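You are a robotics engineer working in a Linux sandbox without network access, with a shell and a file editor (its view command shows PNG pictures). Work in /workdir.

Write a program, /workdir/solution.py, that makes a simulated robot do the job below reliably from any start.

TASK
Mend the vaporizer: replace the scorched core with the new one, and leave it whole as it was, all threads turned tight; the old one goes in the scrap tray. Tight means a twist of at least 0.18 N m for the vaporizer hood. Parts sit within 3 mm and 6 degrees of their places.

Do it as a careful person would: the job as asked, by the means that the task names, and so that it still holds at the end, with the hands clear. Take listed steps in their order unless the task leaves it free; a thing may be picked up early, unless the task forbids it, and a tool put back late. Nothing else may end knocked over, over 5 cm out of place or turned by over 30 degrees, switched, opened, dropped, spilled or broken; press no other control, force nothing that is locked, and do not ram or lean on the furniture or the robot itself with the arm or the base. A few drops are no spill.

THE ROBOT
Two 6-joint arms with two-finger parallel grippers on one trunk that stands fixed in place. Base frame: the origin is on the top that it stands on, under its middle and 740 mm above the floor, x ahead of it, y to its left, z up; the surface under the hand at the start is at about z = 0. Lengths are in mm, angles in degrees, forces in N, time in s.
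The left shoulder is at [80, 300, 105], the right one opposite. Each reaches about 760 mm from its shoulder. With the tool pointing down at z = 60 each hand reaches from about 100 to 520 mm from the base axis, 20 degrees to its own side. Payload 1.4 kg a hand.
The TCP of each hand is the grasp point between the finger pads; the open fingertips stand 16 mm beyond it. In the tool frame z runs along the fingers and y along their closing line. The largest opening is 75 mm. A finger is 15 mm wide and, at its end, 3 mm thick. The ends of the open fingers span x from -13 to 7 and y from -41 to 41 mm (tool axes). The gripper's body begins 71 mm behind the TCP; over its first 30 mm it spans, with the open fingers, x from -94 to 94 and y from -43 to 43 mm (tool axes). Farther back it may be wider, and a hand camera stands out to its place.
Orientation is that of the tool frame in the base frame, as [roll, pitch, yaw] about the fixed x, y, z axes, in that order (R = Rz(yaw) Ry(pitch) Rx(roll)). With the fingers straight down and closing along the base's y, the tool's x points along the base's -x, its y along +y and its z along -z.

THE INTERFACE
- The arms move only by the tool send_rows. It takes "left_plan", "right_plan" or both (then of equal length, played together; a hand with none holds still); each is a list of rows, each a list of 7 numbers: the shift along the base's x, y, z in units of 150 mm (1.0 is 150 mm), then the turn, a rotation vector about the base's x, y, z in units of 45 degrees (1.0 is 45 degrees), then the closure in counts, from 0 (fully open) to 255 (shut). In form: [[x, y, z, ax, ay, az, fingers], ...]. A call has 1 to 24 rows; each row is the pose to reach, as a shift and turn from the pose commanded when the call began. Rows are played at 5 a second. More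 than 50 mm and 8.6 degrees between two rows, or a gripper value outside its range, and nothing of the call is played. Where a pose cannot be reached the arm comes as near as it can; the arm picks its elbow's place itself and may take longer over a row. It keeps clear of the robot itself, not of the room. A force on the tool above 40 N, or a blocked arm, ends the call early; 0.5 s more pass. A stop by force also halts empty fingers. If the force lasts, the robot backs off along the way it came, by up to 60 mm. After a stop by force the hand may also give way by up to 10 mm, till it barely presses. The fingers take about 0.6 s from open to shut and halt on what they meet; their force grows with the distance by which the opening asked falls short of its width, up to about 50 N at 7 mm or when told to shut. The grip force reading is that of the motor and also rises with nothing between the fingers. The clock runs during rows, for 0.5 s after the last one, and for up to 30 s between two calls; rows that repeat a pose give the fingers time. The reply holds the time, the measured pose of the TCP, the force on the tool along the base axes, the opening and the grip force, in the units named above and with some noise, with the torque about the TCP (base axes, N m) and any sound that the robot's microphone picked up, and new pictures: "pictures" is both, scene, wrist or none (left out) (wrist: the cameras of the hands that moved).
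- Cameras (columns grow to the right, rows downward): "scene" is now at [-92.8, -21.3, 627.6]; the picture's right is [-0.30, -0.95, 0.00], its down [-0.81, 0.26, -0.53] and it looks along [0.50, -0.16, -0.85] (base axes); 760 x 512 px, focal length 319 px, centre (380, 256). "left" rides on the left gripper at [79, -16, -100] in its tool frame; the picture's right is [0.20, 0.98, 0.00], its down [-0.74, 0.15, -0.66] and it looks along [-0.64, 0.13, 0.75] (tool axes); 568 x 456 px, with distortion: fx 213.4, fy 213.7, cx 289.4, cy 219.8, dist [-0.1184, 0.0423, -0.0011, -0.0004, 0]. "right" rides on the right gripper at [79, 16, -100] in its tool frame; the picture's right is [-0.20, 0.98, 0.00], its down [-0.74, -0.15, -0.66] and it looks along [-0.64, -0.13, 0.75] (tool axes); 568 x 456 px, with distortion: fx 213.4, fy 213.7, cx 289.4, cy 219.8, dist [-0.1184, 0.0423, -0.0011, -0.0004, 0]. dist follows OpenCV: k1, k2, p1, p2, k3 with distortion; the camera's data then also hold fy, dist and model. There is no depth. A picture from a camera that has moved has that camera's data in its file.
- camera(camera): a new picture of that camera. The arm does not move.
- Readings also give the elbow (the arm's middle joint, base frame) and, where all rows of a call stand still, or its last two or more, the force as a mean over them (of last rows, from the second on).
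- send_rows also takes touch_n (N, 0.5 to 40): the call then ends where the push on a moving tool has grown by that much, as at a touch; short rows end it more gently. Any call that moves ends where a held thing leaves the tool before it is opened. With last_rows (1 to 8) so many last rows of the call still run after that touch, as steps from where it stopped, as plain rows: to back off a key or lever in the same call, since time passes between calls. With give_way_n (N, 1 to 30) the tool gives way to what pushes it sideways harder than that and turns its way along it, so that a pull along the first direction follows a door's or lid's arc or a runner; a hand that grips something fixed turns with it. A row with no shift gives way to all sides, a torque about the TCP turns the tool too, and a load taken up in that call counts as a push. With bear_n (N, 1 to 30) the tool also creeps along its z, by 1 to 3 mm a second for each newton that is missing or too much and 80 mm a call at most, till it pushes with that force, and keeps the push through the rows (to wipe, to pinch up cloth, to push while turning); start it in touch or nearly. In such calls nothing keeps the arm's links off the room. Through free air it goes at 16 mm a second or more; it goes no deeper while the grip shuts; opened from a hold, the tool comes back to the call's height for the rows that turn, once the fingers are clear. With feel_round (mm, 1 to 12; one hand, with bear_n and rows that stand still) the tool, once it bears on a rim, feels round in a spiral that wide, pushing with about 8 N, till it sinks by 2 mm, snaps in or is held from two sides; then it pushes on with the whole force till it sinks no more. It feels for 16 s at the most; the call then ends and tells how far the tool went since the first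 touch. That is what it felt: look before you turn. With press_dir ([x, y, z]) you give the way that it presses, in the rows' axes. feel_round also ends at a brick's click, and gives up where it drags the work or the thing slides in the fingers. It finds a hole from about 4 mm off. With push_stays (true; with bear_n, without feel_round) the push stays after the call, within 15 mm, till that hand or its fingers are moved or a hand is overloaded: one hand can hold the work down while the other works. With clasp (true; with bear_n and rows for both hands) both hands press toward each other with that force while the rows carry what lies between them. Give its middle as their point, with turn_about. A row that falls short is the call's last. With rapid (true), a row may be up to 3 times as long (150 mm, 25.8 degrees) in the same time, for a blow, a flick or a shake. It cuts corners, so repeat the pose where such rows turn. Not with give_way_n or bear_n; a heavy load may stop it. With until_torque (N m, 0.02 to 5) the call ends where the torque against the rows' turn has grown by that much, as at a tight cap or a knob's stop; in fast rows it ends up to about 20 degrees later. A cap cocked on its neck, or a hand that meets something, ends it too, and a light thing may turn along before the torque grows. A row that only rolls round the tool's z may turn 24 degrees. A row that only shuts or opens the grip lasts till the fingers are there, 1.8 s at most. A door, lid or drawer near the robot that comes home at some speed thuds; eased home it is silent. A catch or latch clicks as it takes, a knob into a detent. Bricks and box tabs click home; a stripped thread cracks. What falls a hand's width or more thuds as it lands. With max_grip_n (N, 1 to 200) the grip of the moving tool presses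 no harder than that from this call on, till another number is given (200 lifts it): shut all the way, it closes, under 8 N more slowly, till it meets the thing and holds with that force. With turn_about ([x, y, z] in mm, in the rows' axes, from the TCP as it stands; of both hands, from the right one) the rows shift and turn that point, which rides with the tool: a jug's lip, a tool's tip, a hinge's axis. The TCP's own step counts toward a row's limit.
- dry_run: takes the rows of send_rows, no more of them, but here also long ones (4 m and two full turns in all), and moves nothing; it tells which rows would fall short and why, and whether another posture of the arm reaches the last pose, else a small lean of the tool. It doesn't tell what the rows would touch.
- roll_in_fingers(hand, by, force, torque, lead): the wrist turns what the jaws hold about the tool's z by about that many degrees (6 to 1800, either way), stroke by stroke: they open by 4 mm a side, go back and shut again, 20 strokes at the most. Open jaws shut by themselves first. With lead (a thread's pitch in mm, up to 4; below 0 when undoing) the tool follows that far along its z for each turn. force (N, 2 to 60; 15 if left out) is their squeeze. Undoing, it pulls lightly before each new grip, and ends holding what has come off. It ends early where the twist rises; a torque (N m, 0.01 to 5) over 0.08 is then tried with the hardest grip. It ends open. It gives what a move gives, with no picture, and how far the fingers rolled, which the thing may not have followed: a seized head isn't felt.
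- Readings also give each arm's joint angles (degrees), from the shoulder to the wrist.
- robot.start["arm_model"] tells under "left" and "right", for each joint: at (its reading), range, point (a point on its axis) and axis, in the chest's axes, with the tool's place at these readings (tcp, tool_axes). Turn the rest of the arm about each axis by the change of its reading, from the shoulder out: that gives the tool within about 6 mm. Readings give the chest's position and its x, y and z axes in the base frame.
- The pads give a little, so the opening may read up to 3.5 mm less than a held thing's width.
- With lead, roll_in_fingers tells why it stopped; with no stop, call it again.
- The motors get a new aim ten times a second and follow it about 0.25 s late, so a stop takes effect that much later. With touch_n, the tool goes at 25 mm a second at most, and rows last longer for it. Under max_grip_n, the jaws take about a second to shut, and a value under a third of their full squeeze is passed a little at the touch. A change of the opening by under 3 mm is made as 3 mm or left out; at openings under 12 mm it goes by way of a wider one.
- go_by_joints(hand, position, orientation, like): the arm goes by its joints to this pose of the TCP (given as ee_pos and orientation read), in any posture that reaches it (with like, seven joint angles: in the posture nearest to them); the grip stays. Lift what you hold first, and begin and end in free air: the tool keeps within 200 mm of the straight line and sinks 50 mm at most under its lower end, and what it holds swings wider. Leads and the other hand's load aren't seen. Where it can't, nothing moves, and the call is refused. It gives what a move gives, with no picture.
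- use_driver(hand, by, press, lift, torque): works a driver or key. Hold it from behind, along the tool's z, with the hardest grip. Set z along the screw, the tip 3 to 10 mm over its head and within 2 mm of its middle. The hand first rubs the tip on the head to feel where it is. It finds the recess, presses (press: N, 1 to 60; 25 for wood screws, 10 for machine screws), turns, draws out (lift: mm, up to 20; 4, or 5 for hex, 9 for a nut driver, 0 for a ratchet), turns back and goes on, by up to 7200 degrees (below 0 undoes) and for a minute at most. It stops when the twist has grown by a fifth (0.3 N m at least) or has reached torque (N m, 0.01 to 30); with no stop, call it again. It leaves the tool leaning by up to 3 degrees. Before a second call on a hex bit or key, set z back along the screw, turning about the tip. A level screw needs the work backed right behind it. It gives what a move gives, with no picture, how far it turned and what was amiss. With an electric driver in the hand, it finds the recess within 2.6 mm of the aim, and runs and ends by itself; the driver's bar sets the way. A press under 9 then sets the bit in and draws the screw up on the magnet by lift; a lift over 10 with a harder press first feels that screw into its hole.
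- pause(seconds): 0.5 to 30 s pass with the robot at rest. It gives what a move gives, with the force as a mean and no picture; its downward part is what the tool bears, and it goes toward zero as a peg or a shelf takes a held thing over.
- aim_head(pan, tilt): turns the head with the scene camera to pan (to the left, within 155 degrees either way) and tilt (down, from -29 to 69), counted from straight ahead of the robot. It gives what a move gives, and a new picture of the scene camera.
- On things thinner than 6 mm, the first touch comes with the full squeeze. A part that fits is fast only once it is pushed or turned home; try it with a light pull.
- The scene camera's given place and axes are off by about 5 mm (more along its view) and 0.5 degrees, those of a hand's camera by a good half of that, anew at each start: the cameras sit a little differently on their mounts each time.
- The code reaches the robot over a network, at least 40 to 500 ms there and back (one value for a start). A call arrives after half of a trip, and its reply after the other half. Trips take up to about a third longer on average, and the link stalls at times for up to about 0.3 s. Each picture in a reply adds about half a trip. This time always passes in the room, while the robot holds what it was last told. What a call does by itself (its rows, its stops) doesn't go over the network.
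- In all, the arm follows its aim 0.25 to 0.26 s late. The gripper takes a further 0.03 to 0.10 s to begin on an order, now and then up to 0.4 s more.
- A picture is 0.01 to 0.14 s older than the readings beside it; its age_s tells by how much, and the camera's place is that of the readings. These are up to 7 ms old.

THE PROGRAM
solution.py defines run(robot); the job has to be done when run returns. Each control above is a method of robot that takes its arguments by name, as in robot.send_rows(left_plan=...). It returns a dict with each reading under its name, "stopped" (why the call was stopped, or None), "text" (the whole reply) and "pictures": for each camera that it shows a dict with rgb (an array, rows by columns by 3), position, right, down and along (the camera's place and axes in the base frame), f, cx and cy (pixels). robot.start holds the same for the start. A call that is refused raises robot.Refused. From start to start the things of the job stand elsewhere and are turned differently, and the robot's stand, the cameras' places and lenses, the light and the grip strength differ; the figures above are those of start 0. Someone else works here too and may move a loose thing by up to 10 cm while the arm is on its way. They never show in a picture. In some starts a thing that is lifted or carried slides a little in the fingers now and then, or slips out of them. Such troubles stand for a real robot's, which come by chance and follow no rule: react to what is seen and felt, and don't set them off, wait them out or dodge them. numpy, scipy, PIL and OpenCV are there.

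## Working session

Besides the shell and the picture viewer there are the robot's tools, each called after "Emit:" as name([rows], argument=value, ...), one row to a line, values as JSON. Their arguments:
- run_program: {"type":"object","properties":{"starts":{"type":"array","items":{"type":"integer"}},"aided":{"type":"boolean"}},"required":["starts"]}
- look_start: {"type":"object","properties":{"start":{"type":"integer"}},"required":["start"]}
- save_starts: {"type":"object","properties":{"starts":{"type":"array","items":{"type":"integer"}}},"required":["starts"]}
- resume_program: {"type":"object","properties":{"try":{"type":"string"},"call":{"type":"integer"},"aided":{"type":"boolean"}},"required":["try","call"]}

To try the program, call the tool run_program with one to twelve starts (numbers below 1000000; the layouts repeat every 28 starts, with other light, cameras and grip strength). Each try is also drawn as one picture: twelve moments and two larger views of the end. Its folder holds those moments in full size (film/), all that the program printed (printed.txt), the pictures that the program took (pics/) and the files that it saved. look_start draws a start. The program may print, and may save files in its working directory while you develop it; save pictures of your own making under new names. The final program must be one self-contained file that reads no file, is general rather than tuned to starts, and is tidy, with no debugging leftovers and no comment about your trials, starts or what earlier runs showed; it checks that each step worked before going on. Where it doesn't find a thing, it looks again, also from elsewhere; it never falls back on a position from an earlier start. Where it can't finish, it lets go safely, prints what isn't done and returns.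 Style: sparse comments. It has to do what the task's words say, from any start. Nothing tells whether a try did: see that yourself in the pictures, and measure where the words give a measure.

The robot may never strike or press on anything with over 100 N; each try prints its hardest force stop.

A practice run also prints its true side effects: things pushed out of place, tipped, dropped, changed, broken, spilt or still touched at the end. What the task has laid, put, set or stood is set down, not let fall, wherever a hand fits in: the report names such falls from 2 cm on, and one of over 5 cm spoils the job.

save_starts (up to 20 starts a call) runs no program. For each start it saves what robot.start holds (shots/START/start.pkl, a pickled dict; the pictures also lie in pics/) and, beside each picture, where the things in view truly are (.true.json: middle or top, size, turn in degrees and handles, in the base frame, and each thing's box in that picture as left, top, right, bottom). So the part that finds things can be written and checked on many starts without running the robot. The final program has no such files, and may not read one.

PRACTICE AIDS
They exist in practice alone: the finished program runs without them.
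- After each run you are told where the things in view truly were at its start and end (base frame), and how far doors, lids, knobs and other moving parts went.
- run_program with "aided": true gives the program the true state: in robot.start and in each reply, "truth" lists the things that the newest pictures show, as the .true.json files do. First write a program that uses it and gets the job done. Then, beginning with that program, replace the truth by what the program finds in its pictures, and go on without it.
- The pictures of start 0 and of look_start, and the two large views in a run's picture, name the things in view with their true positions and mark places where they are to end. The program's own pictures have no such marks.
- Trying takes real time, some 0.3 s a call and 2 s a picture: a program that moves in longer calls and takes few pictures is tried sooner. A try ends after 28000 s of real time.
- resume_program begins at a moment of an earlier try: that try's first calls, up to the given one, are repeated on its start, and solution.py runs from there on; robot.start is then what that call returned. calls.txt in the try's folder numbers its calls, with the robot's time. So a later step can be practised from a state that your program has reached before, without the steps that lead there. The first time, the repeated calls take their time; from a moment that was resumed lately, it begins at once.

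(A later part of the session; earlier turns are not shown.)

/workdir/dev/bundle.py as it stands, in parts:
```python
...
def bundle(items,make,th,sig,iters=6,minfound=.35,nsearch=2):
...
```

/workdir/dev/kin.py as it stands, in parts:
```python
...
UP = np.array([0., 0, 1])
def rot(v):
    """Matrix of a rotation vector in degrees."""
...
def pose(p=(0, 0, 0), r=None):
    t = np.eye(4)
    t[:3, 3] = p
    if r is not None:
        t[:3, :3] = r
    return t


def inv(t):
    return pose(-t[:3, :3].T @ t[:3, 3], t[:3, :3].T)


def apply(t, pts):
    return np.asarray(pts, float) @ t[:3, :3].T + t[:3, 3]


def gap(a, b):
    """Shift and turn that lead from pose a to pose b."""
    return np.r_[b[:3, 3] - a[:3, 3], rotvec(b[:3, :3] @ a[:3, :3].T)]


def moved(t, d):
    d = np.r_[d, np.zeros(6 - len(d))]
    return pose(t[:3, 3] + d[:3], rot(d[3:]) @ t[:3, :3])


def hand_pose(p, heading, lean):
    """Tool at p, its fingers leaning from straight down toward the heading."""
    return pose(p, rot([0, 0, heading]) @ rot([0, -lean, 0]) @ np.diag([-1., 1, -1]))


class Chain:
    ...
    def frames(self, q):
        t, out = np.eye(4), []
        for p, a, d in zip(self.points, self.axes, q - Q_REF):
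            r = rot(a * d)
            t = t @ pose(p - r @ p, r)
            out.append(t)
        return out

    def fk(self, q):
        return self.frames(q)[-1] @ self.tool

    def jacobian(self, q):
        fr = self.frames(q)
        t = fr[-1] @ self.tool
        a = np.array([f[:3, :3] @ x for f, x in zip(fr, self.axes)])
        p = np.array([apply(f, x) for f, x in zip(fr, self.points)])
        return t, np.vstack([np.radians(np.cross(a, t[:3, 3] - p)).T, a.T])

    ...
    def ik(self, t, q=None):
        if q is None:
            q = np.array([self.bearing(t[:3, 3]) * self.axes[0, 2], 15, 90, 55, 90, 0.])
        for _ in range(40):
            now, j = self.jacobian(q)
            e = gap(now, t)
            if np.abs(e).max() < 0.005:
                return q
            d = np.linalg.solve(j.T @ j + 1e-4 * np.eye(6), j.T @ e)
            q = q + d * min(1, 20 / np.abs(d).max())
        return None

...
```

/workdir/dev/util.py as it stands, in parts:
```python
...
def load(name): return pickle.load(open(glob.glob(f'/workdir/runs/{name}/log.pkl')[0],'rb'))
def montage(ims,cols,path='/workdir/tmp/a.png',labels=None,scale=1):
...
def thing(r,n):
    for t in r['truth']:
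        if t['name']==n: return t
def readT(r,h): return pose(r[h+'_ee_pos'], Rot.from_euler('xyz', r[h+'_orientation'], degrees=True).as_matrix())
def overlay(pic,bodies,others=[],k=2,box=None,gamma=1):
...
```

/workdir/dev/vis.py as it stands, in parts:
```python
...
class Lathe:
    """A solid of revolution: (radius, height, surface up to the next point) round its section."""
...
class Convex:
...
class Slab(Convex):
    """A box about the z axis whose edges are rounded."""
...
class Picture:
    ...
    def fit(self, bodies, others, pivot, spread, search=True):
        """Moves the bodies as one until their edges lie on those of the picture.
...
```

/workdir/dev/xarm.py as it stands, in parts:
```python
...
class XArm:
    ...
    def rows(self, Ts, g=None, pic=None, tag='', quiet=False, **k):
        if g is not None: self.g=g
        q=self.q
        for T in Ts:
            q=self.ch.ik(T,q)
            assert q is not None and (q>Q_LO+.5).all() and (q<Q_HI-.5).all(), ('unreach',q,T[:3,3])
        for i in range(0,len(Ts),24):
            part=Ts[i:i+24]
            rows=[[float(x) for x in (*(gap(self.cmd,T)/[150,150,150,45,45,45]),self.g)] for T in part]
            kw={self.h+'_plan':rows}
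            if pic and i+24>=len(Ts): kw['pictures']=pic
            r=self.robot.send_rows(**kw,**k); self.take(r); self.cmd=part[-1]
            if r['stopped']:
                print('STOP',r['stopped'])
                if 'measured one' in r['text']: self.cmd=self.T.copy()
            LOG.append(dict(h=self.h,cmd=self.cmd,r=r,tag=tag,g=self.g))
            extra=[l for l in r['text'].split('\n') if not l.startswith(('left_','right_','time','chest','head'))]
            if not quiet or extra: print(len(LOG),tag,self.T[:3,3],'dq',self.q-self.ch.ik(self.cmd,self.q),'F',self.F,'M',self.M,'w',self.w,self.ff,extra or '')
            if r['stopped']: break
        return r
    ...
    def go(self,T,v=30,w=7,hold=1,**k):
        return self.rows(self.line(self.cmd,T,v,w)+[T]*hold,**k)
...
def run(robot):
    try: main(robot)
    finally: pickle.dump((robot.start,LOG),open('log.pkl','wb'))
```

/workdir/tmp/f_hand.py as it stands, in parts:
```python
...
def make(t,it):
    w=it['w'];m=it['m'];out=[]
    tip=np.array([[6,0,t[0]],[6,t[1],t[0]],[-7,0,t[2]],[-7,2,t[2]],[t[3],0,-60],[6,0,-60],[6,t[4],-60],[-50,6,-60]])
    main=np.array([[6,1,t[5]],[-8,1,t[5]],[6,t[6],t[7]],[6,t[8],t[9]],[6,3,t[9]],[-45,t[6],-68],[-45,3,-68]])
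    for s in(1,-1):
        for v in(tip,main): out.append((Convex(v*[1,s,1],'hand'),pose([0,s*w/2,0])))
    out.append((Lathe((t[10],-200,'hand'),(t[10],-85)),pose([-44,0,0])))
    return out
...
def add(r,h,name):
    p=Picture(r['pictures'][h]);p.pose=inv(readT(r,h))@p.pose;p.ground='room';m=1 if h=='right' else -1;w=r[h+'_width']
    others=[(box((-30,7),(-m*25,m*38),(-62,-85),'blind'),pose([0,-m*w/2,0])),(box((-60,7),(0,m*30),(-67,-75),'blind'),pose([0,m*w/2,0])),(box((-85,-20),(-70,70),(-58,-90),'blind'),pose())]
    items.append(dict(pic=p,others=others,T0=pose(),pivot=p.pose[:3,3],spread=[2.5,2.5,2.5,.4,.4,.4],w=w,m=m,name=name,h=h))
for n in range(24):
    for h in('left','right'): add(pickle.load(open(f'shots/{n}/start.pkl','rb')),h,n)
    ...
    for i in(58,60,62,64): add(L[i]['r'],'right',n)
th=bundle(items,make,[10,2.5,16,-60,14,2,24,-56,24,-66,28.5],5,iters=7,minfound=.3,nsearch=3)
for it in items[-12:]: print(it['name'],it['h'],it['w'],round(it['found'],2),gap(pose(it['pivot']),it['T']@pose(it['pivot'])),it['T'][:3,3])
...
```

View /workdir/tmp/a.png

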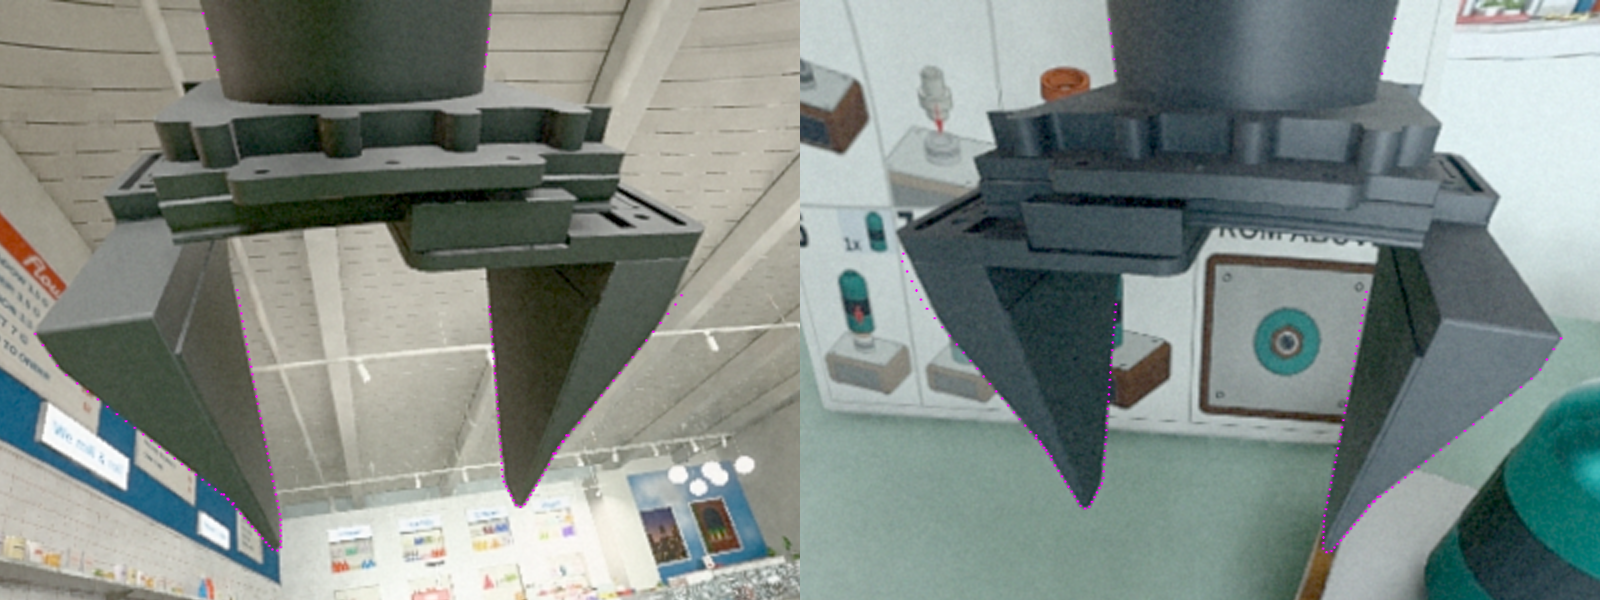

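```bash
cd /workdir; python3 - <<'EOF'
s=open('tmp/f_hand.py').read()
i=s.index("    tip=np.array");j=s.index("    out.append((Lathe")
s=s[:i]+"""    tip=np.array([[t[11],0,t[0]],[t[11],t[1],t[0]],[-7,0,t[2]],[-7,2,t[2]],[t[3],t[15],-60],[7,0,-60],[7,t[4],-60],[-50,6,-60]])
    for s in(1,-1):
        a,b,c=(t[6],t[7],t[8]) if s==m else (t[12],t[13],t[14])
        main=np.array([[t[11],1,t[5]],[-8,1,t[5]],[t[16],a,b],[t[16],c,t[9]],[t[16],3,t[9]],[-45,a,-68],[-45,3,-68]])
        for v in(tip,main): out.append((Convex(v*[1,s,1],'hand'),pose([0,s*w/2,0])))
"""+s[j:]
s=s.replace("[10,2.5,16,-60,14,2,24,-56,24,-66,28.5],5,iters=7","[12.6,2,14,-59,16,.8,24.4,-56,24.3,-66.6,28.1,7,21,-50,22,0,7],3,iters=14").replace("range(24)","range(40)").replace("[:48]","[:80]")
s=s.replace("p.ground='room';","p.ground='room';(name==0 and print(h,p.pose[:3].round(4).tolist()));p.pose[:3,3]=[79,16 if h=='right' else -16,-100];")
open('tmp/f_hand.py','w').write(s)
EOF
python3 tmp/f_hand.py | cut -c1-220 | sed '3,6d'
```

```text
left [[0.204, -0.7391, -0.6419, 79.5221], [0.979, 0.1541, 0.1337, -15.6068], [0.0001, -0.6557, 0.755, -101.1931]]
right [[-0.2031, -0.7388, -0.6426, 78.1018], [0.9791, -0.1527, -0.134, 17.0979], [0.0009, -0.6564, 0.7544, -99.9101]]
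0 found [0.51 0.77 0.86 0.91] rms 0.42 [ 12.97   2.04  14.12 -62.34  16.2    0.64  24.1  -55.4   24.42 -66.51  28.36   7.02  21.19 -49.95  21.97   1.11   7.58]
12 found [0.66 0.85 0.93 0.98] rms 0.25 [ 14.34   2.69  13.33 -71.43  16.68   3.92  25.39 -55.12  25.07 -65.94  28.47   6.3   23.02 -49.43  23.24   3.46   6.42]
13 found [0.68 0.85 0.93 0.98] rms 0.25 [ 14.34   2.68  13.35 -71.36  16.68   3.89  25.41 -55.08  25.1  -65.83  28.47   6.32  23.05 -49.37  23.28   3.44   6.39]
sd [0.09 0.07 0.26 0.64 0.17 0.15 0.18 0.19 0.17 0.21 0.04 0.16 0.27 0.31 0.28 0.14 0.29]
0 right 75.0 0.9 [ 3.68  0.44 -1.37  0.02  0.05 -0.06] [ 3.74  0.5  -1.31]
0 right 51.0 0.91 [ 3.7   0.47 -1.1   0.01 -0.01 -0.03] [ 3.67  0.49 -1.12]
0 right 28.0 0.85 [ 3.75  0.73 -1.91 -0.06  0.06  0.12] [ 3.88  0.68 -1.82]
0 right 0.0 0.9 [ 1.12 -0.14  0.19 -0.07 -0.28  0.11] [ 0.66 -0.18 -0.18]
8 right 75.0 0.89 [-0.12  2.19 -2.83  0.03 -0.13  0.03] [-0.33  2.1  -3.01]
8 right 51.0 0.93 [-0.21  2.18 -2.69  0.08 -0.16  0.03] [-0.48  1.99 -2.93]
8 right 27.9 0.92 [ 0.19  2.31 -3.59 -0.05 -0.1   0.07] [ 0.03  2.3  -3.71]
8 right 0.0 0.92 [-0.89  1.95 -3.77  0.03 -0.49 -0.08] [-1.77  2.01 -4.46]
20 right 74.9 0.9 [ 0.49  0.27 -0.06 -0.17 -0.06 -0.07] [ 0.37  0.66 -0.09]
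20 right 51.1 0.96 [ 0.23  0.34  0.34 -0.24 -0.07 -0.01] [0.1  0.78 0.3 ]
20 right 28.0 0.89 [ 0.65  0.41 -0.96 -0.32  0.02  0.01] [ 0.68  0.97 -0.84]
20 right 0.0 0.91 [-0.05  0.45 -1.67 -0.06 -0.39  0.05] [-0.72  0.48 -2.19]
left [-0.03  0.18  0.85] [2.94 1.43 2.38]
right [ 0.07 -0.48 -0.  ] [2.21 1.66 2.21]
```

```bash
cd /workdir; cat > dev/shapes.py <<'EOF'
from vis import *  #DEV


def box(xs, ys, zs, stuff):
    return Convex([[x, y, z] for x in xs for y in ys for z in zs], stuff)


class HandShape:
    """The gripper as its own camera sees it, in the tool frame."""

    def __init__(self, side):
        near = 1 if side == 'right' else -1
        blade = np.array([[6.3, 0, 14.3], [6.3, 2.7, 14.3], [-7, 0, 13.4], [-7, 2, 13.4], [-71.4, 3.4, -60],
                          [7, 0, -60], [7, 16.7, -60], [-50, 6, -60]])
        self.parts = [(Lathe((28.5, -200, 'hand'), (28.5, -85)), -44, 0),
                      (box((-85, -20), (-70, 70), (-55, -90), 'blind'), 0, 0),
                      (box((-30, 7), (-25 * near, 38 * near), (-62, -85), 'blind'), 0, -near),
                      (box((-60, 7), (0, 30 * near), (-67, -75), 'blind'), 0, near)]
        for s, y, z in ((near, 25.3, -55.1), (-near, 23.1, -49.4)):
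            back = np.array([[6.3, 1, 3.9], [-8, 1, 3.9], [6.4, y, z], [6.4, y, -65.8], [6.4, 3, -65.8],
                             [-45, y, -68], [-45, 3, -68]])
            self.parts += [(Convex(v * [1, s, 1], 'hand'), 0, s) for v in (blade, back)]

    def bodies(self, tool, width):
        return [(shape, tool @ pose([x, s * width / 2, 0])) for shape, x, s in self.parts]
EOF
cat >> dev/util.py <<'EOF'
from shapes import *
HS={h:HandShape(h) for h in('left','right')}
def mount_of(r,h):
    p=Picture(r['pictures'][h]);p.pose=inv(readT(r,h))@p.pose;p.ground='room'
    m,f,_=p.fit(HS[h].bodies(pose(),r[h+'_width']),[],p.pose[:3,3],[2.5,2.5,2.5,.4,.4,.4])
    return inv(m)@p.pose
EOF
sed -i '1i import os;os.environ["OMP_NUM_THREADS"]="1";os.environ["OPENBLAS_NUM_THREADS"]="1"' dev/util.py; echo "cv2.setNumThreads(0)" >> dev/util.py
cat > tmp/f_base.py <<'EOF'
import sys;sys.path.insert(0,'dev')
from bundle import *
def make(t,it):
    return [(Slab(t[0],t[1],t[2],t[3],t[4],'wood'),pose()),(Slab(t[5],t[6],t[7],62,.2,'plate'),pose()),
     (Lathe((t[8],0,'teal'),(t[8],t[10],'black'),(t[9],t[10]+.5,'black'),(t[9],t[11]-.5,'black'),(t[8],t[11],'teal'),(t[8],t[12],'teal'),(t[14],t[15],'teal'),(t[13],96,'teal'),(0,96)),pose([0,0,62])),
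     (Lathe((15,158,'blind'),(15,172,'blind'),(9,172,'blind'),(9,201,'blind'),(0,201)),pose())]
items=[];h='right'
for n in(0,8,20):
    s,L=load(f'004_start{n}');M=mount_of(s,h);v=thing(s,'desk vaporizer');B=pose([*v['centre'][:2],0],rot([0,0,v['yaw']]))
    for i,l in enumerate(L):
        if l['tag'] in('cal','back','low'):
            r=l['r'];p=Picture(r['pictures'][h]);T=readT(r,h);p.pose=T@M
            items.append(dict(pic=p,others=HS[h].bodies(T,75),T0=B,pivot=apply(inv(B),T[:3,3]),spread=[7,7,7,3,3,3],n=n,i=i,l=l,Tr=T,tag=l['tag']))
th=bundle(items,make,[70,65,2,60,7,62,57,61,26,27,25,56,78,13,22,87],2,iters=10,minfound=.5,nsearch=5)
for it in items: it['true']=it['T0']@inv(it['T'])@it['Tr']
for it in items[::6]: print(it['n'],it['i'],round(it['found'],2),gap(it['Tr'],it['true']))
pickle.dump((th,items),open('tmp/base.pkl','wb'))
montage([overlay(it['pic'],[(s,it['T']@t) for s,t in make(th,it)],it['others'],k=2.5,gamma=.8,box=(it['T'][:3,3]+[0,0,90],115)) for it in (items[0],items[45],items[75])],3)
EOF
python3 tmp/f_base.py
```

```text
0 found [0.42 0.47 0.53 0.62] rms 0.6 [69.2  64.15  2.83 58.56  6.06 61.44 56.58 60.09 26.17 26.92 27.4  57.5  79.42 12.31 21.72 87.73]
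8 found [0.7  0.78 0.86 0.9 ] rms 0.39 [68.94 63.99  4.1  56.35  5.65 61.28 56.34 55.42 26.82 27.05 29.78 60.59 80.1  13.03 21.26 88.99]
9 found [0.69 0.78 0.85 0.9 ] rms 0.39 [68.98 64.02  4.06 56.3   5.69 61.31 56.36 55.41 26.84 27.05 29.78 60.61 80.06 13.07 21.28 89.04]
sd [0.18 0.16 0.27 0.19 0.36 0.14 0.13 0.15 0.06 0.06 0.11 0.18 0.22 1.99 0.07 0.24]
0 2 0.69 [-0.04 -5.38 -3.14 -1.04  0.01 -0.28]
0 8 0.74 [-0.41 -3.25 -1.87 -0.45  0.63  0.29]
0 14 0.82 [-0.58 -1.95 -3.38 -0.86  0.85 -0.4 ]
0 20 0.73 [ 0.1  -3.98 -4.03 -0.78  0.77 -0.21]
0 26 0.73 [ 0.55 -4.28 -3.96 -0.81  0.71 -0.35]
0 37 0.9 [ 0.24 -4.39 -3.65 -0.99  0.54 -0.12]
0 47 0.87 [-1.29 -6.2  -4.54  1.13 -0.75 -0.51]
8 3 0.78 [-1.64 -2.5  -2.44 -0.67  0.09  0.17]
8 9 0.87 [-2.6  -2.24 -2.8  -1.47 -0.13  0.35]
8 15 0.85 [-3.25 -1.76 -1.79 -0.19  0.22  0.21]
8 21 0.84 [-2.37 -2.14 -1.69 -0.26  0.41  0.02]
8 27 0.76 [-2.84 -1.96 -1.65 -0.27  0.15  0.3 ]
8 39 0.8 [-2.52 -1.79 -3.   -0.69  0.13  0.25]
8 48 0.87 [-1.85 -3.22 -4.76 -0.77 -1.62  0.11]
20 4 0.87 [-1.86  1.09  0.27  1.12 -0.21 -0.37]
20 10 0.87 [-2.72  1.8   0.55  0.93 -0.42 -0.35]
20 16 0.79 [-3.74 -0.08 -0.49  1.11 -1.38  0.6 ]
20 22 0.88 [-4.11  1.56 -0.25  0.46 -0.7  -0.36]
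20 29 0.9 [-3.87  2.16 -0.06  0.62 -0.63 -0.02]
20 41 0.9 [-2.87  1.31 -0.04  0.59 -0.57 -0.29]
20 49 0.83 [-1.41  2.2  -4.85 -0.59 -1.61 -1.07]
```

View /workdir/tmp/a.png

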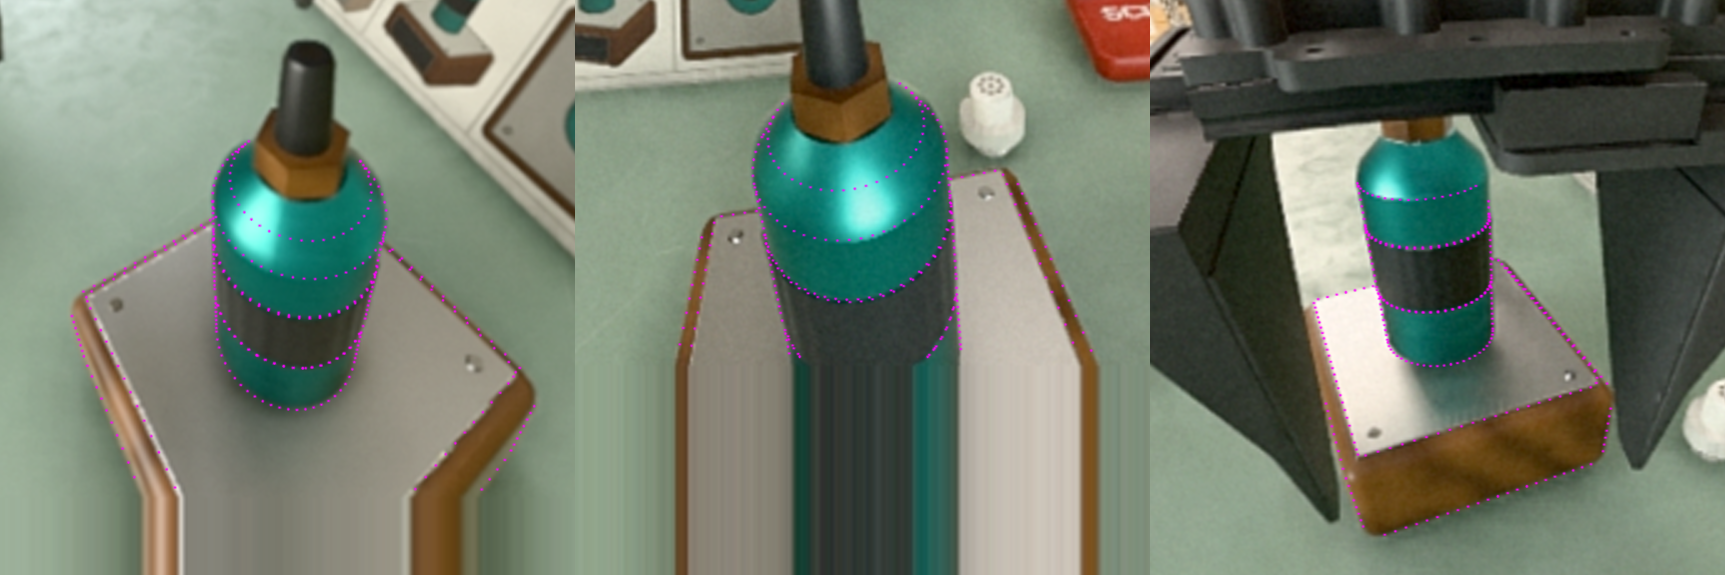

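```bash
cd /workdir; sed -i "s/Slab(t\[5\],t\[6\],t\[7\],62,.2,'plate')/Slab(t[5],t[6],t[7]-t[16],t[7],.2,'plate')/; s/\[70,65,2,60,7,62,57,61,26,27,25,56,78,13,22,87\],2,iters=10/[70,65,3,58,7,62,57,59,27,27.2,30,61,81,13,21.4,89.5,1.5],[.05,.05]+[2]*15,iters=14/; s/Slab(t\[0\],t\[1\],t\[2\],t\[3\],t\[4\]/Slab(t[0],t[1],t[2],t[7]-t[16],t[4]/" tmp/f_base.py; python3 tmp/f_base.py | head -4
cat > tmp/f_err.py <<'EOF'
import sys;sys.path.insert(0,'dev')
from util import *
th,items=pickle.load(open('tmp/base.pkl','rb'));ch=Chain('right')
MASS=[(1,[80,-300,240],1.3),(2,[200,-300,420],1.0),(3,[350,-300,390],.45),(4,[335,-300,350],.4),(5,[320,-300,280],.7)]
def grav(q):
    fr=ch.frames(q);tau=np.zeros(6)
    for k,c,m in MASS:
        c=apply(fr[k],c)
        for j in range(k+1): tau[j]+=np.cross(c-apply(fr[j],ch.points[j]),[0,0,-9.81*m])@(fr[j][:3,:3]@ch.axes[j])/1000
    return tau
for n in(0,8,20):
    its=[it for it in items if it['n']==n]
    for name in('off','off+grav','off+grav+sign','off+grav+sign+lag'):
        A=[];b=[];W=[]
        for it in its:
            q=ch.ik(it['Tr']);T,J=ch.jacobian(q);g=grav(q);lag=q-ch.ik(it['l']['cmd'],q)
            R=T[:3,:3];Z=np.zeros((3,3));d=T[:3,3]-it['T0'][:3,3]
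            cols=[J*1.,np.block([[R*.5,Z],[Z,R*.3]]),np.c_[np.eye(6)[:,:3]*.4,np.r_[np.radians(np.cross(UP,d)),0,0,1]*.3]]
            if 'grav' in name: cols.append(J*g*[0,.2,.2,1,1,1])
            if 'sign' in name: cols.append(J*np.tanh(g/.05)*[0,.3,0,.3,.3,.3])
            if 'lag' in name: cols.append(J*lag*1)
            S=np.eye(6);c=it['T0'][:3,3]+[0,0,100]-T[:3,3];S[:3,3:]=np.radians(np.cross(np.eye(3),c).T)
            A.append(S@np.hstack(cols));b.append(S@gap(it['Tr'],it['true']));W.append([1/.3]*3+[1/.2]*3)
        A=np.vstack(A);b=np.hstack(b);W=np.hstack(W)
        x=np.linalg.solve((A.T*W**2)@A+np.eye(A.shape[1]),A.T@(W**2*b));r=(b-A@x).reshape(-1,6)
        print(n,name,'rms',r.std(0),'off',x[:6],'rest',x[15:])
EOF
python3 tmp/f_err.py
```

```text
0 found [0.64 0.71 0.79 0.86] rms 0.42 [70.02 64.96  1.85 58.03  8.29 62.15 57.3  58.28 27.03 27.22 29.76 60.92 80.59 13.03 21.38 89.26  1.63]
12 found [0.68 0.74 0.83 0.9 ] rms 0.36 [70.   64.98  1.75 58.03  8.98 62.13 57.28 58.19 27.02 27.21 29.71 60.86 80.41 13.03 21.54 89.01  1.85]
13 found [0.68 0.74 0.83 0.9 ] rms 0.36 [70.   64.98  1.75 57.98  8.98 62.13 57.28 58.19 27.02 27.21 29.71 60.86 80.41 12.98 21.56 88.99  1.85]
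sd [0.04 0.04 0.25 1.99 0.31 0.07 0.06 0.12 0.04 0.04 0.09 0.12 0.14 1.99 0.06 0.15 0.19]
0 off rms [0.54 0.54 0.49 0.19 0.17 0.17] off [-0.49  0.15 -0.07  1.16  0.23  0.44] rest [3.46]
0 off+grav rms [0.51 0.54 0.5  0.17 0.18 0.17] off [-0.5   0.    0.61  0.79  0.22  0.46] rest [ 3.53  0.    0.07 -0.38  0.27  0.2   0.01]
0 off+grav+sign rms [0.5  0.55 0.49 0.17 0.18 0.17] off [-0.49  0.08  0.49  0.74  0.24  0.47] rest [ 3.56  0.    0.04 -0.33  0.29 -0.75  0.01  0.    0.03  0.    0.2   0.5   0.05]
0 off+grav+sign+lag rms [0.43 0.46 0.48 0.16 0.19 0.16] off [-0.46  0.25  0.48  0.73  0.24  0.45] rest [ 3.5   0.   -0.04 -0.43  0.29 -0.89  0.    0.    0.07  0.    0.21  0.55  0.01  0.4   0.05  0.04  0.03  0.14  0.06]
8 off rms [0.51 0.6  0.5  0.19 0.22 0.19] off [-0.43  0.16 -0.18  1.03 -0.24 -0.07] rest [1.64]
8 off+grav rms [0.49 0.58 0.5  0.18 0.22 0.19] off [-0.43 -0.17 -0.18  0.6  -0.23 -0.03] rest [1.74 0.   0.26 0.36 0.3  0.12 0.  ]
8 off+grav+sign rms [0.47 0.59 0.51 0.17 0.21 0.19] off [-0.42 -0.07 -0.31  0.56 -0.21 -0.01] rest [ 1.79  0.    0.21  0.41  0.32 -0.91  0.    0.   -0.02  0.    0.16  0.55  0.02]
8 off+grav+sign+lag rms [0.46 0.55 0.5  0.17 0.21 0.17] off [-0.39 -0.03 -0.24  0.59 -0.2  -0.05] rest [ 1.62  0.    0.22  0.27  0.31 -0.95  0.    0.   -0.01  0.    0.18  0.53  0.03  0.22  0.06  0.02  0.    0.04 -0.08]
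20 off rms [0.42 0.62 0.44 0.18 0.19 0.22] off [-0.36 -0.3   0.39 -0.59 -1.14  0.06] rest [-0.56]
20 off+grav rms [0.43 0.62 0.4  0.18 0.18 0.22] off [-0.36 -0.75 -0.27 -0.51 -1.13  0.07] rest [-0.53  0.    0.35  0.68 -0.04  0.19  0.01]
20 off+grav+sign rms [0.42 0.63 0.4  0.18 0.18 0.22] off [-0.36 -0.66 -0.31 -0.46 -1.13  0.07] rest [-0.52  0.    0.33  0.69 -0.04 -0.2   0.01  0.   -0.2   0.   -0.14  0.2   0.04]
20 off+grav+sign+lag rms [0.34 0.45 0.4  0.17 0.18 0.17] off [-0.33 -0.63 -0.56 -0.44 -1.11  0.05] rest [-0.64  0.    0.34  0.87 -0.04 -0.63 -0.01  0.   -0.19  0.   -0.13  0.36 -0.05  0.41  0.01 -0.01 -0.02  0.02 -0.03]
```

```bash
cd /workdir; cat > tmp/f_err2.py <<'EOF'
exec(open('tmp/f_err.py').read().split("for n in(0,8,20)")[0])
for n in(0,20):
    its=[it for it in items if it['n']==n]
    for it in its[26:34]:
        q=ch.ik(it['Tr']);r=it['l']['r'];print(n,gap(it['Tr'],it['true']),ch.ik(it['true'],q)-q,'lag',q-ch.ik(it['l']['cmd'],q),gap(it['Tr'],ch.fk(np.array(r['right_joint angles'])[[0,1,3,4,5,6]]))[:3])
for n in(0,8,20):
    its=[it for it in items if it['n']==n]
    for src in('ee','cam'):
      for name in('','links','links+quad'):
        A=[];b=[];W=[]
        M=np.mean([inv(it['Tr'])@Picture(it['l']['r']['pictures']['right']).pose for it in its],0)
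        for it in its:
            Tr=it['Tr'] if src=='ee' else Picture(it['l']['r']['pictures']['right']).pose@inv(M)
            q=ch.ik(Tr);T,J=ch.jacobian(q);g=grav(q);lag=q-ch.ik(it['l']['cmd'],q)
            R=T[:3,:3];Z=np.zeros((3,3));d=T[:3,3]-it['T0'][:3,3]
            cols=[J*1.,J*lag,np.block([[R*.5,Z],[Z,R*.3]]),np.c_[np.eye(6)[:,:3]*.4,np.r_[np.radians(np.cross(UP,d)),0,0,1]*.3],J*g*[0,.2,.2,1,1,1],J*np.tanh(g/.05)*[0,.3,0,.3,.3,.3]]
            if 'links' in name: cols+=[np.vstack([f[:3,:3]*2,Z]) for f in [pose()]+ch.frames(q)]
            if 'quad' in name: cols+=[J*np.sin(np.radians(q)*k+p)*.5 for k in(1,2) for p in(0,1.57)]
            S=np.eye(6);c=it['T0'][:3,3]+[0,0,100]-T[:3,3];S[:3,3:]=np.radians(np.cross(np.eye(3),c).T)
            A.append(S@np.hstack(cols));b.append(S@gap(Tr,it['true']));W.append([1/.3]*3+[1/.2]*3)
        A=np.vstack(A);b=np.hstack(b);W=np.hstack(W)
        x=np.linalg.solve((A.T*W**2)@A+np.eye(A.shape[1]),A.T@(W**2*b));r=(b-A@x).reshape(-1,6)
        print(n,src,name,'rms',r.std(0),'off',x[:6],x[6:12])
EOF
python3 tmp/f_err2.py
```

```text
0 [-1.07 -3.58 -2.25 -1.39  0.36  0.1 ] [ 0.08  0.27  0.04  0.89  0.71 -0.35] lag [ 0.35  0.1   0.1  -0.29  0.42  0.48] [0.21 0.02 0.35]
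0 [-0.91 -4.77 -2.03 -1.23  0.29 -0.04] [-0.19 -0.    0.25  0.78  0.61 -0.44] lag [-0.26 -0.26  0.63 -0.07 -0.12 -0.26] [-0.19 -0.39  0.08]
0 [-1.16 -4.49 -1.93 -1.28  0.24 -0.09] [-0.04 -0.    0.23  0.8   0.75 -0.29] lag [-0.16  0.37 -0.3   0.33 -0.11 -0.25] [-0.16 -0.28 -0.36]
0 [-0.75 -4.57 -1.79 -1.25  0.32  0.01] [-0.2   0.1   0.09  0.87  0.57 -0.49] lag [-0.12 -0.35  0.63 -0.18 -0.06 -0.13] [ 0.14 -0.17  0.19]
0 [-0.93 -4.54 -2.35 -1.22  0.33 -0.05] [-0.17  0.02  0.3   0.74  0.59 -0.4 ] lag [-0.04 -0.53  0.72 -0.29 -0.22 -0.05] [ 0.04  0.01 -0.17]
0 [-1.45 -3.6  -1.84 -1.39  0.34  0.14] [ 0.15  0.22 -0.01  0.96  0.75 -0.32] lag [ 0.13  0.35 -0.26  0.31  0.27  0.38] [-0.08  0.04  0.24]
0 [-0.66 -4.48 -2.03 -1.29  0.37 -0.08] [-0.18  0.16  0.09  0.87  0.61 -0.38] lag [ 0.13  0.16 -0.05  0.2   0.06 -0.08] [ 0.06 -0.21  0.29]
0 [-1.46 -3.47 -1.82 -1.41  0.35  0.08] [ 0.19  0.26 -0.05  0.99  0.79 -0.24] lag [0.06 0.05 0.09 0.07 0.2  0.22] [ 0.07 -0.22  0.41]
20 [-3.9   1.68  0.79  0.73 -0.37 -0.05] [ 0.5  -1.12  1.04 -0.63 -0.14  0.67] lag [ 0.2   0.26 -0.2   0.04  0.26  0.34] [-0.25  0.13 -0.05]
20 [-2.84  1.03  0.79  0.62 -0.32 -0.31] [ 0.32 -0.9   0.79 -0.49 -0.05  0.73] lag [-0.3  -0.42  0.59  0.03 -0.13 -0.29] [-0.21 -0.15 -0.04]
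20 [-2.81  0.95  0.73  0.71 -0.28 -0.29] [ 0.24 -0.93  0.85 -0.54 -0.18  0.68] lag [-0.08  0.25 -0.09  0.24 -0.08 -0.18] [-0.07 -0.04 -0.07]
20 [-2.95  0.94  0.99  0.67 -0.26 -0.25] [ 0.27 -0.89  0.74 -0.43 -0.17  0.65] lag [-0.16 -0.35  1.04 -0.59 -0.17 -0.16] [0.14 0.33 0.1 ]
20 [-2.81  0.55  1.04  0.74 -0.23 -0.29] [ 0.14 -0.91  0.75 -0.42 -0.26  0.61] lag [-0.26 -0.68  0.79 -0.72 -0.1  -0.43] [-0.16  0.09  0.17]
20 [-3.58  1.68  0.89  0.66 -0.38 -0.05] [ 0.51 -1.01  0.9  -0.56 -0.08  0.65] lag [ 0.39  0.07 -0.02  0.05  0.46  0.34] [0.08 0.01 0.41]
20 [-2.85  0.95  0.78  0.64 -0.29 -0.33] [ 0.29 -0.91  0.81 -0.5  -0.09  0.72] lag [-0.35 -0.    0.2   0.01 -0.44 -0.52] [-0.04  0.27  0.09]
20 [-3.75  1.64  0.76  0.65 -0.34 -0.12] [ 0.52 -1.03  0.94 -0.54 -0.06  0.74] lag [ 0.09 -0.02  0.21  0.11  0.24  0.52] [0.18 0.04 0.09]
0 ee  rms [0.43 0.46 0.48 0.16 0.19 0.16] off [-0.46  0.25  0.48  0.73  0.24  0.45] [0.4  0.05 0.04 0.03 0.14 0.06]
0 ee links rms [0.38 0.45 0.44 0.16 0.16 0.16] off [ 0.28 -0.04  0.79  0.88  0.19  0.44] [ 0.36  0.09  0.07  0.05  0.1  -0.01]
0 ee links+quad rms [0.34 0.39 0.46 0.17 0.16 0.13] off [-0.58  0.23  0.46  0.86  0.14  0.46] [ 0.36  0.09  0.08  0.04  0.08 -0.05]
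0 cam  rms [0.43 0.47 0.47 0.15 0.18 0.15] off [-0.48  0.23  0.51  0.72  0.2   0.43] [0.35 0.05 0.04 0.05 0.11 0.1 ]
0 cam links rms [0.39 0.46 0.44 0.16 0.16 0.15] off [ 0.22 -0.07  0.86  0.88  0.17  0.4 ] [0.32 0.08 0.07 0.06 0.08 0.03]
0 cam links+quad rms [0.34 0.39 0.46 0.16 0.15 0.12] off [-0.65  0.25  0.52  0.76  0.13  0.46] [ 0.32  0.08  0.07  0.06  0.06 -0.  ]
8 ee  rms [0.46 0.55 0.5  0.17 0.21 0.17] off [-0.39 -0.03 -0.24  0.59 -0.2  -0.05] [ 0.22  0.06  0.02  0.    0.04 -0.08]
8 ee links rms [0.4  0.55 0.43 0.15 0.16 0.17] off [ 0.   -0.36  0.67  0.83 -0.2  -0.17] [ 0.21  0.09  0.07  0.07  0.02 -0.12]
8 ee links+quad rms [0.36 0.51 0.44 0.16 0.16 0.17] off [-0.56 -0.6   0.33  0.25 -0.29 -0.05] [ 0.18  0.1   0.08  0.08 -0.01 -0.21]
8 cam  rms [0.44 0.48 0.47 0.18 0.2  0.17] off [-0.3   0.07 -0.3   0.66 -0.1  -0.01] [ 0.3   0.05  0.03  0.04  0.08 -0.  ]
8 cam links rms [0.39 0.47 0.39 0.14 0.16 0.17] off [ 0.13 -0.35  0.48  0.92 -0.12 -0.08] [ 0.3   0.09  0.08  0.1   0.07 -0.06]
8 cam links+quad rms [0.35 0.44 0.4  0.15 0.16 0.17] off [-0.42 -0.44  0.16  0.4  -0.22 -0.02] [ 0.27  0.1   0.1   0.12  0.04 -0.13]
20 ee  rms [0.34 0.45 0.4  0.17 0.18 0.17] off [-0.33 -0.63 -0.56 -0.44 -1.11  0.05] [ 0.41  0.01 -0.01 -0.02  0.02 -0.03]
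20 ee links rms [0.33 0.42 0.33 0.13 0.12 0.17] off [-0.38 -0.34  0.19 -0.25 -1.06  0.  ] [ 0.45  0.04  0.04  0.03  0.05 -0.08]
20 ee links+quad rms [0.31 0.39 0.33 0.13 0.12 0.13] off [-0.84 -0.19 -0.11 -0.25 -0.91  0.26] [ 0.44  0.06  0.06  0.05  0.06 -0.07]
20 cam  rms [0.36 0.41 0.39 0.18 0.17 0.17] off [-0.32 -0.6  -0.47 -0.41 -1.07  0.12] [ 0.49  0.01 -0.01  0.02  0.07  0.02]
20 cam links rms [0.34 0.38 0.33 0.14 0.11 0.17] off [-0.37 -0.36  0.08 -0.19 -1.03  0.05] [ 0.54  0.04  0.04  0.07  0.09 -0.04]
20 cam links+quad rms [0.33 0.36 0.34 0.14 0.11 0.12] off [-0.65 -0.2  -0.21 -0.17 -0.88  0.36] [ 0.53  0.06  0.07  0.08  0.11 -0.  ]
```

```bash
cd /workdir
cat > tmp/f_lag.py <<'EOF'
exec(open('tmp/f_err.py').read().split("for n in(0,8,20)")[0])
for n in(0,8,20):
    s,L=load(f'004_start{n}');prev=None;D=[];Lg=[];G=[]
    for l in L[:55]:
        q=ch.ik(readT(l['r'],'right'));qc=ch.ik(l['cmd'],q)
        if prev is not None:
            d=gap(prev,l['cmd']);qa=ch.ik(moved(prev,d*.8),qc);D.append(qc-qa);Lg.append(q-qc);G.append(grav(q))
        prev=l['cmd']
    D,Lg,G=map(np.array,(D,Lg,G))
    for j in range(6):
        p=Lg[D[:,j]>.3,j];m=Lg[D[:,j]<-.3,j];print(n,j,'up %.2f+-%.2f down %.2f+-%.2f  g %.1f'%(p.mean(),p.std(),m.mean(),m.std(),G[:,j].mean()),end=' | ' if j%2==0 else '\n')
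    X=[];Y=[]
    for l in L[:55]:
        r=l['r'];q=ch.ik(readT(r,'right'));T,J=ch.jacobian(q);X.append(q-ch.ik(l['cmd'],q));Y.append(np.degrees(J[:3]).T@r['right_ft_force']/1000+J[3:].T@r['right_torque'])
    X,Y=np.array(X),np.array(Y);print('  Nm/deg',np.array([np.polyfit(X[:,j],Y[:,j],1)[0] for j in range(6)]),'corr',np.array([np.corrcoef(X[:,j],Y[:,j])[0,1] for j in range(6)]))
EOF
python3 tmp/f_lag.py
```

```text
0 0 up -0.23+-0.19 down 0.23+-0.24  g 0.0 | 0 1 up -0.36+-0.16 down 0.16+-0.14  g 3.6
0 2 up -0.25+-0.20 down 0.57+-0.20  g 5.2 | 0 3 up -0.28+-0.18 down 0.34+-0.22  g 0.7
0 4 up -0.40+-0.22 down 0.37+-0.24  g 0.0 | 0 5 up -0.26+-0.22 down 0.42+-0.23  g 0.0
  Nm/deg [ 0.09 -0.43  1.07 -0.27 -0.04  0.06] corr [ 0.16 -0.55  0.84 -0.25 -0.15  0.47]
8 0 up -0.18+-0.23 down 0.14+-0.32  g 0.0 | 8 1 up -0.28+-0.19 down 0.42+-0.22  g 3.2
8 2 up -0.52+-0.28 down 0.43+-0.29  g 5.2 | 8 3 up -0.24+-0.18 down 0.46+-0.37  g 0.7
8 4 up -0.36+-0.23 down 0.52+-0.23  g 0.0 | 8 5 up -0.26+-0.24 down 0.43+-0.28  g 0.0
  Nm/deg [ 0.14 -0.18  0.63 -0.17 -0.05  0.03] corr [ 0.28 -0.4   0.79 -0.24 -0.24  0.25]
20 0 up -0.21+-0.20 down 0.15+-0.17  g 0.0 | 20 1 up -0.54+-0.25 down 0.30+-0.21  g 4.6
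20 2 up -0.17+-0.34 down 0.68+-0.36  g 5.3 | 20 3 up -0.51+-0.17 down 0.17+-0.28  g 0.7
20 4 up -0.27+-0.19 down 0.31+-0.14  g 0.0 | 20 5 up -0.30+-0.29 down 0.32+-0.16  g 0.0
  Nm/deg [ 0.27 -0.25  0.8  -0.32 -0.11  0.07] corr [ 0.39 -0.55  0.75 -0.3  -0.36  0.48]
```

```bash
cd /workdir; python3 - <<'EOF'
s=open('dev/xarm.py').read()
s=s.replace("('left_','right_','time','chest','head')","('left_','right_','time','chest','head','left joints','right joints')")
s=s.replace("""    try: main(robot)
""","""    import contextlib
    try:
        with open('out.txt','w') as f, contextlib.redirect_stdout(f): main(robot)
""")
open('dev/xarm.py','w').write(s)
EOF
cat > dev/x2.py <<'EOF'
def main(robot):
    a=XArm(robot,'right'); ch=a.ch
    T=hand_pose([350,-320,150],0,20); a.go(T); q0=ch.ik(T)
    for k in [1,2,3,4,5,6,5,4,3,2,1,0,-1,-2,-1,0,1,2,3,4]:
        a.rows([ch.fk(q0+.2*k*np.array([1,1,-1,1,1,-1]))],tag='ramp')
    for v in (3,10,30):
        for s in(1,-1):
            a.go(moved(T,[0,0,30*s]),v=v,hold=0,tag='z'); a.rows([a.cmd]*3,tag='wait')
    for k in [1,2,3,4,5,6,5,4,3,2,1,0,-1,-2]:
        a.rows([moved(T,[0,k*.7,-30])],tag='y')
EOF
cat dev/kin.py dev/xarm.py dev/x2.py > solution.py
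```

```text
(no output)
```

Emit:
run_program(starts=[0])

```text
start 0: the program ran to its end; ended at 55 s after 47 calls; force stops 0; side effects: none; picture: runs/005_start0/film.png
truly, at the start (base frame, mm): desk vaporizer middle [279.0, -105.0, 38.0], turned -161.0 degrees; new core middle [371.0, -286.0, 20.0], turned 101.0 degrees; mouthpiece middle [279.0, -105.0, 173.0], turned -161.0 degrees; vaporizer hood middle [279.0, -105.0, 110.0], turned -161.0 degrees; scrap tray inside top [445.0, -443.0, 4.0], turned -128.0 degrees; scrap tray middle [445.0, -443.0, 11.0], turned -128.0 degrees; tissue box middle [620.0, -380.0, 63.0], turned -71.0 degrees; leaflet middle [541.0, 87.0, 133.0], turned -86.0 degrees; vape box middle [620.0, -590.0, 11.0], turned -56.0 degrees
truly, at the end (base frame, mm): desk vaporizer middle [279.0, -105.0, 38.0], turned -161.0 degrees; new core middle [371.0, -286.0, 20.0], turned 101.0 degrees; mouthpiece middle [279.0, -105.0, 173.0], turned -161.0 degrees; vaporizer hood middle [279.0, -105.0, 110.0], turned -161.0 degrees; scrap tray inside top [445.0, -443.0, 4.0], turned -128.0 degrees; scrap tray middle [445.0, -443.0, 11.0], turned -128.0 degrees; leaflet middle [541.0, 87.0, 133.0], turned -86.0 degrees; tissue box middle [620.0, -380.0, 63.0], turned -71.0 degrees; vape box middle [620.0, -590.0, 11.0], turned -56.0 degrees
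```

```bash
cd /workdir; python3 - <<'EOF'
import sys;sys.path.insert(0,'dev')
from util import *
s,L=load('005_start0');ch=Chain('right');q0=ch.ik(L[0]['cmd'])
for l in L:
    r=l['r'];q=ch.ik(readT(r,'right'));T,J=ch.jacobian(q)
    print(l['tag'],q-q0 if l['tag']=='ramp' else gap(l['cmd'],T)[:3],'lag',q-ch.ik(l['cmd'],q))
EOF
```

```text
 [ 0.6  0.8 -0.4] lag [ 0.2   0.38 -0.31  0.22  0.15  0.37]
ramp [ 0.29  0.46 -0.38  0.3   0.23  0.27] lag [ 0.09  0.26 -0.18  0.1   0.02  0.47]
ramp [ 0.44  0.45 -0.33  0.25  0.51  0.22] lag [ 0.04  0.05  0.07 -0.14  0.11  0.62]
ramp [ 0.51  0.46 -0.35  0.26  0.39 -0.38] lag [-0.09 -0.14  0.25 -0.34 -0.2   0.22]
ramp [ 0.55  0.52 -0.29  0.64  0.45 -0.35] lag [-0.25 -0.28  0.51 -0.16 -0.35  0.45]
ramp [ 0.6   0.5  -0.27  0.63  0.56 -0.87] lag [-0.4  -0.5   0.73 -0.37 -0.44  0.13]
ramp [ 0.75  0.51 -0.28  0.63  0.52 -1.01] lag [-0.45 -0.69  0.92 -0.57 -0.68  0.19]
ramp [ 0.85  0.5  -0.27  0.61  0.75 -0.92] lag [-0.15 -0.5   0.73 -0.39 -0.25  0.08]
ramp [ 0.78  0.49 -0.28  0.64  0.69 -0.8 ] lag [-0.02 -0.31  0.52 -0.16 -0.11  0.  ]
ramp [ 0.78  0.49 -0.28  0.64  0.69 -0.8 ] lag [ 0.18 -0.11  0.32  0.04  0.09 -0.2 ]
ramp [ 0.51  0.48 -0.3   0.38  0.48 -0.76] lag [ 0.11  0.08  0.1  -0.02  0.08 -0.36]
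ramp [ 0.49  0.48 -0.28  0.36  0.5  -0.68] lag [ 0.29  0.28 -0.08  0.16  0.3  -0.48]
ramp [ 0.23  0.43 -0.33  0.16  0.49 -0.35] lag [ 0.23  0.43 -0.32  0.16  0.49 -0.35]
ramp [-0.15  0.36 -0.23  0.07 -0.11 -0.34] lag [ 0.05  0.56 -0.43  0.27  0.09 -0.54]
ramp [-0.21  0.14 -0.11 -0.03 -0.1   0.27] lag [ 0.19  0.54 -0.51  0.37  0.3  -0.12]
ramp [-0.26  0.15 -0.11 -0.03 -0.08  0.32] lag [-0.06  0.35 -0.31  0.17  0.11  0.12]
ramp [-0.2   0.14 -0.11 -0.03 -0.07  0.09] lag [-0.2   0.14 -0.11 -0.03 -0.07  0.09]
ramp [ 0.01  0.12 -0.06 -0.07  0.24  0.1 ] lag [-0.19 -0.08  0.14 -0.27  0.04  0.3 ]
ramp [ 0.01  0.21 -0.08  0.37  0.17  0.09] lag [-0.39 -0.19  0.32 -0.03 -0.23  0.49]
ramp [ 0.23  0.23 -0.15  0.4   0.24 -0.27] lag [-0.37 -0.37  0.45 -0.2  -0.36  0.33]
ramp [ 0.61  0.35 -0.29  0.49  0.68 -0.48] lag [-0.19 -0.45  0.51 -0.31 -0.12  0.32]
z [-1.  -0.5 -1.2] lag [ 0.16 -0.29  0.55 -0.29  0.38 -0.32]
wait [-1.  -0.5 -1.3] lag [ 0.16 -0.3   0.58 -0.31  0.38 -0.32]
z [-0.1 -0.7  0.5] lag [ 0.05  0.42 -0.58  0.63  0.28 -0.16]
wait [-0.1 -0.6  0.6] lag [ 0.07  0.42 -0.6   0.66  0.29 -0.14]
z [-1.4 -1.8 -1.5] lag [-0.22 -0.36  0.68 -0.34  0.19 -0.3 ]
wait [-1.5 -1.8 -1.4] lag [-0.21 -0.28  0.57 -0.21  0.23 -0.2 ]
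z [-0.1 -1.2 -0.6] lag [-0.05  0.53 -0.44  0.49  0.29 -0.15]
wait [-0.1 -1.2 -0.6] lag [-0.05  0.53 -0.44  0.49  0.29 -0.15]
z [-2.6 -1.6 -1.9] lag [-0.19 -0.63  1.03 -0.41  0.23 -0.18]
wait [-2.6 -1.6 -1.9] lag [-0.19 -0.63  1.03 -0.41  0.23 -0.18]
z [ 0.3 -0.9 -0.1] lag [ 0.01  0.33 -0.33  0.27  0.29 -0.09]
wait [-0.4 -1.2 -0.7] lag [-0.05  0.37 -0.26  0.36  0.32 -0.06]
y [ 0.1 -1.7 -1.2] lag [-0.16  0.4  -0.16  0.14  0.24 -0.25]
y [ 0.1 -2.4 -1.2] lag [-0.3   0.41 -0.17  0.14  0.19 -0.39]
y [ 0.1 -2.6 -1.1] lag [-0.35  0.42 -0.19  0.16  0.17 -0.43]
y [ 0.1 -3.  -1.1] lag [-0.43  0.42 -0.2   0.17  0.15 -0.51]
y [ 0.3 -2.2 -1.1] lag [-0.32  0.46 -0.23  0.17  0.08 -0.41]
y [ 0.5 -2.4 -1.2] lag [-0.36  0.51 -0.25  0.14  0.07 -0.44]
y [ 0.5 -1.8 -1.1] lag [-0.24  0.5  -0.27  0.16  0.11 -0.32]
y [ 0.5 -1.1 -1.2] lag [-0.09  0.49 -0.24  0.14  0.16 -0.19]
y [ 0.4 -1.5 -1.1] lag [-0.22  0.48 -0.25  0.17  0.08 -0.12]
y [ 0.4 -0.7 -1.1] lag [ 0.    0.46 -0.23  0.16  0.26  0.09]
y [ 0.3 -0.8 -1.1] lag [-0.02  0.44 -0.21  0.16  0.25  0.07]
y [ 0.3 -0.1 -1.1] lag [ 0.13  0.43 -0.2   0.16  0.3   0.2 ]
y [ 0.2 -0.4 -1.2] lag [ 0.07  0.41 -0.16  0.13  0.32  0.24]
y [ 0.2 -0.7 -1.1] lag [ 0.01  0.41 -0.19  0.16  0.33  0.29]
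```

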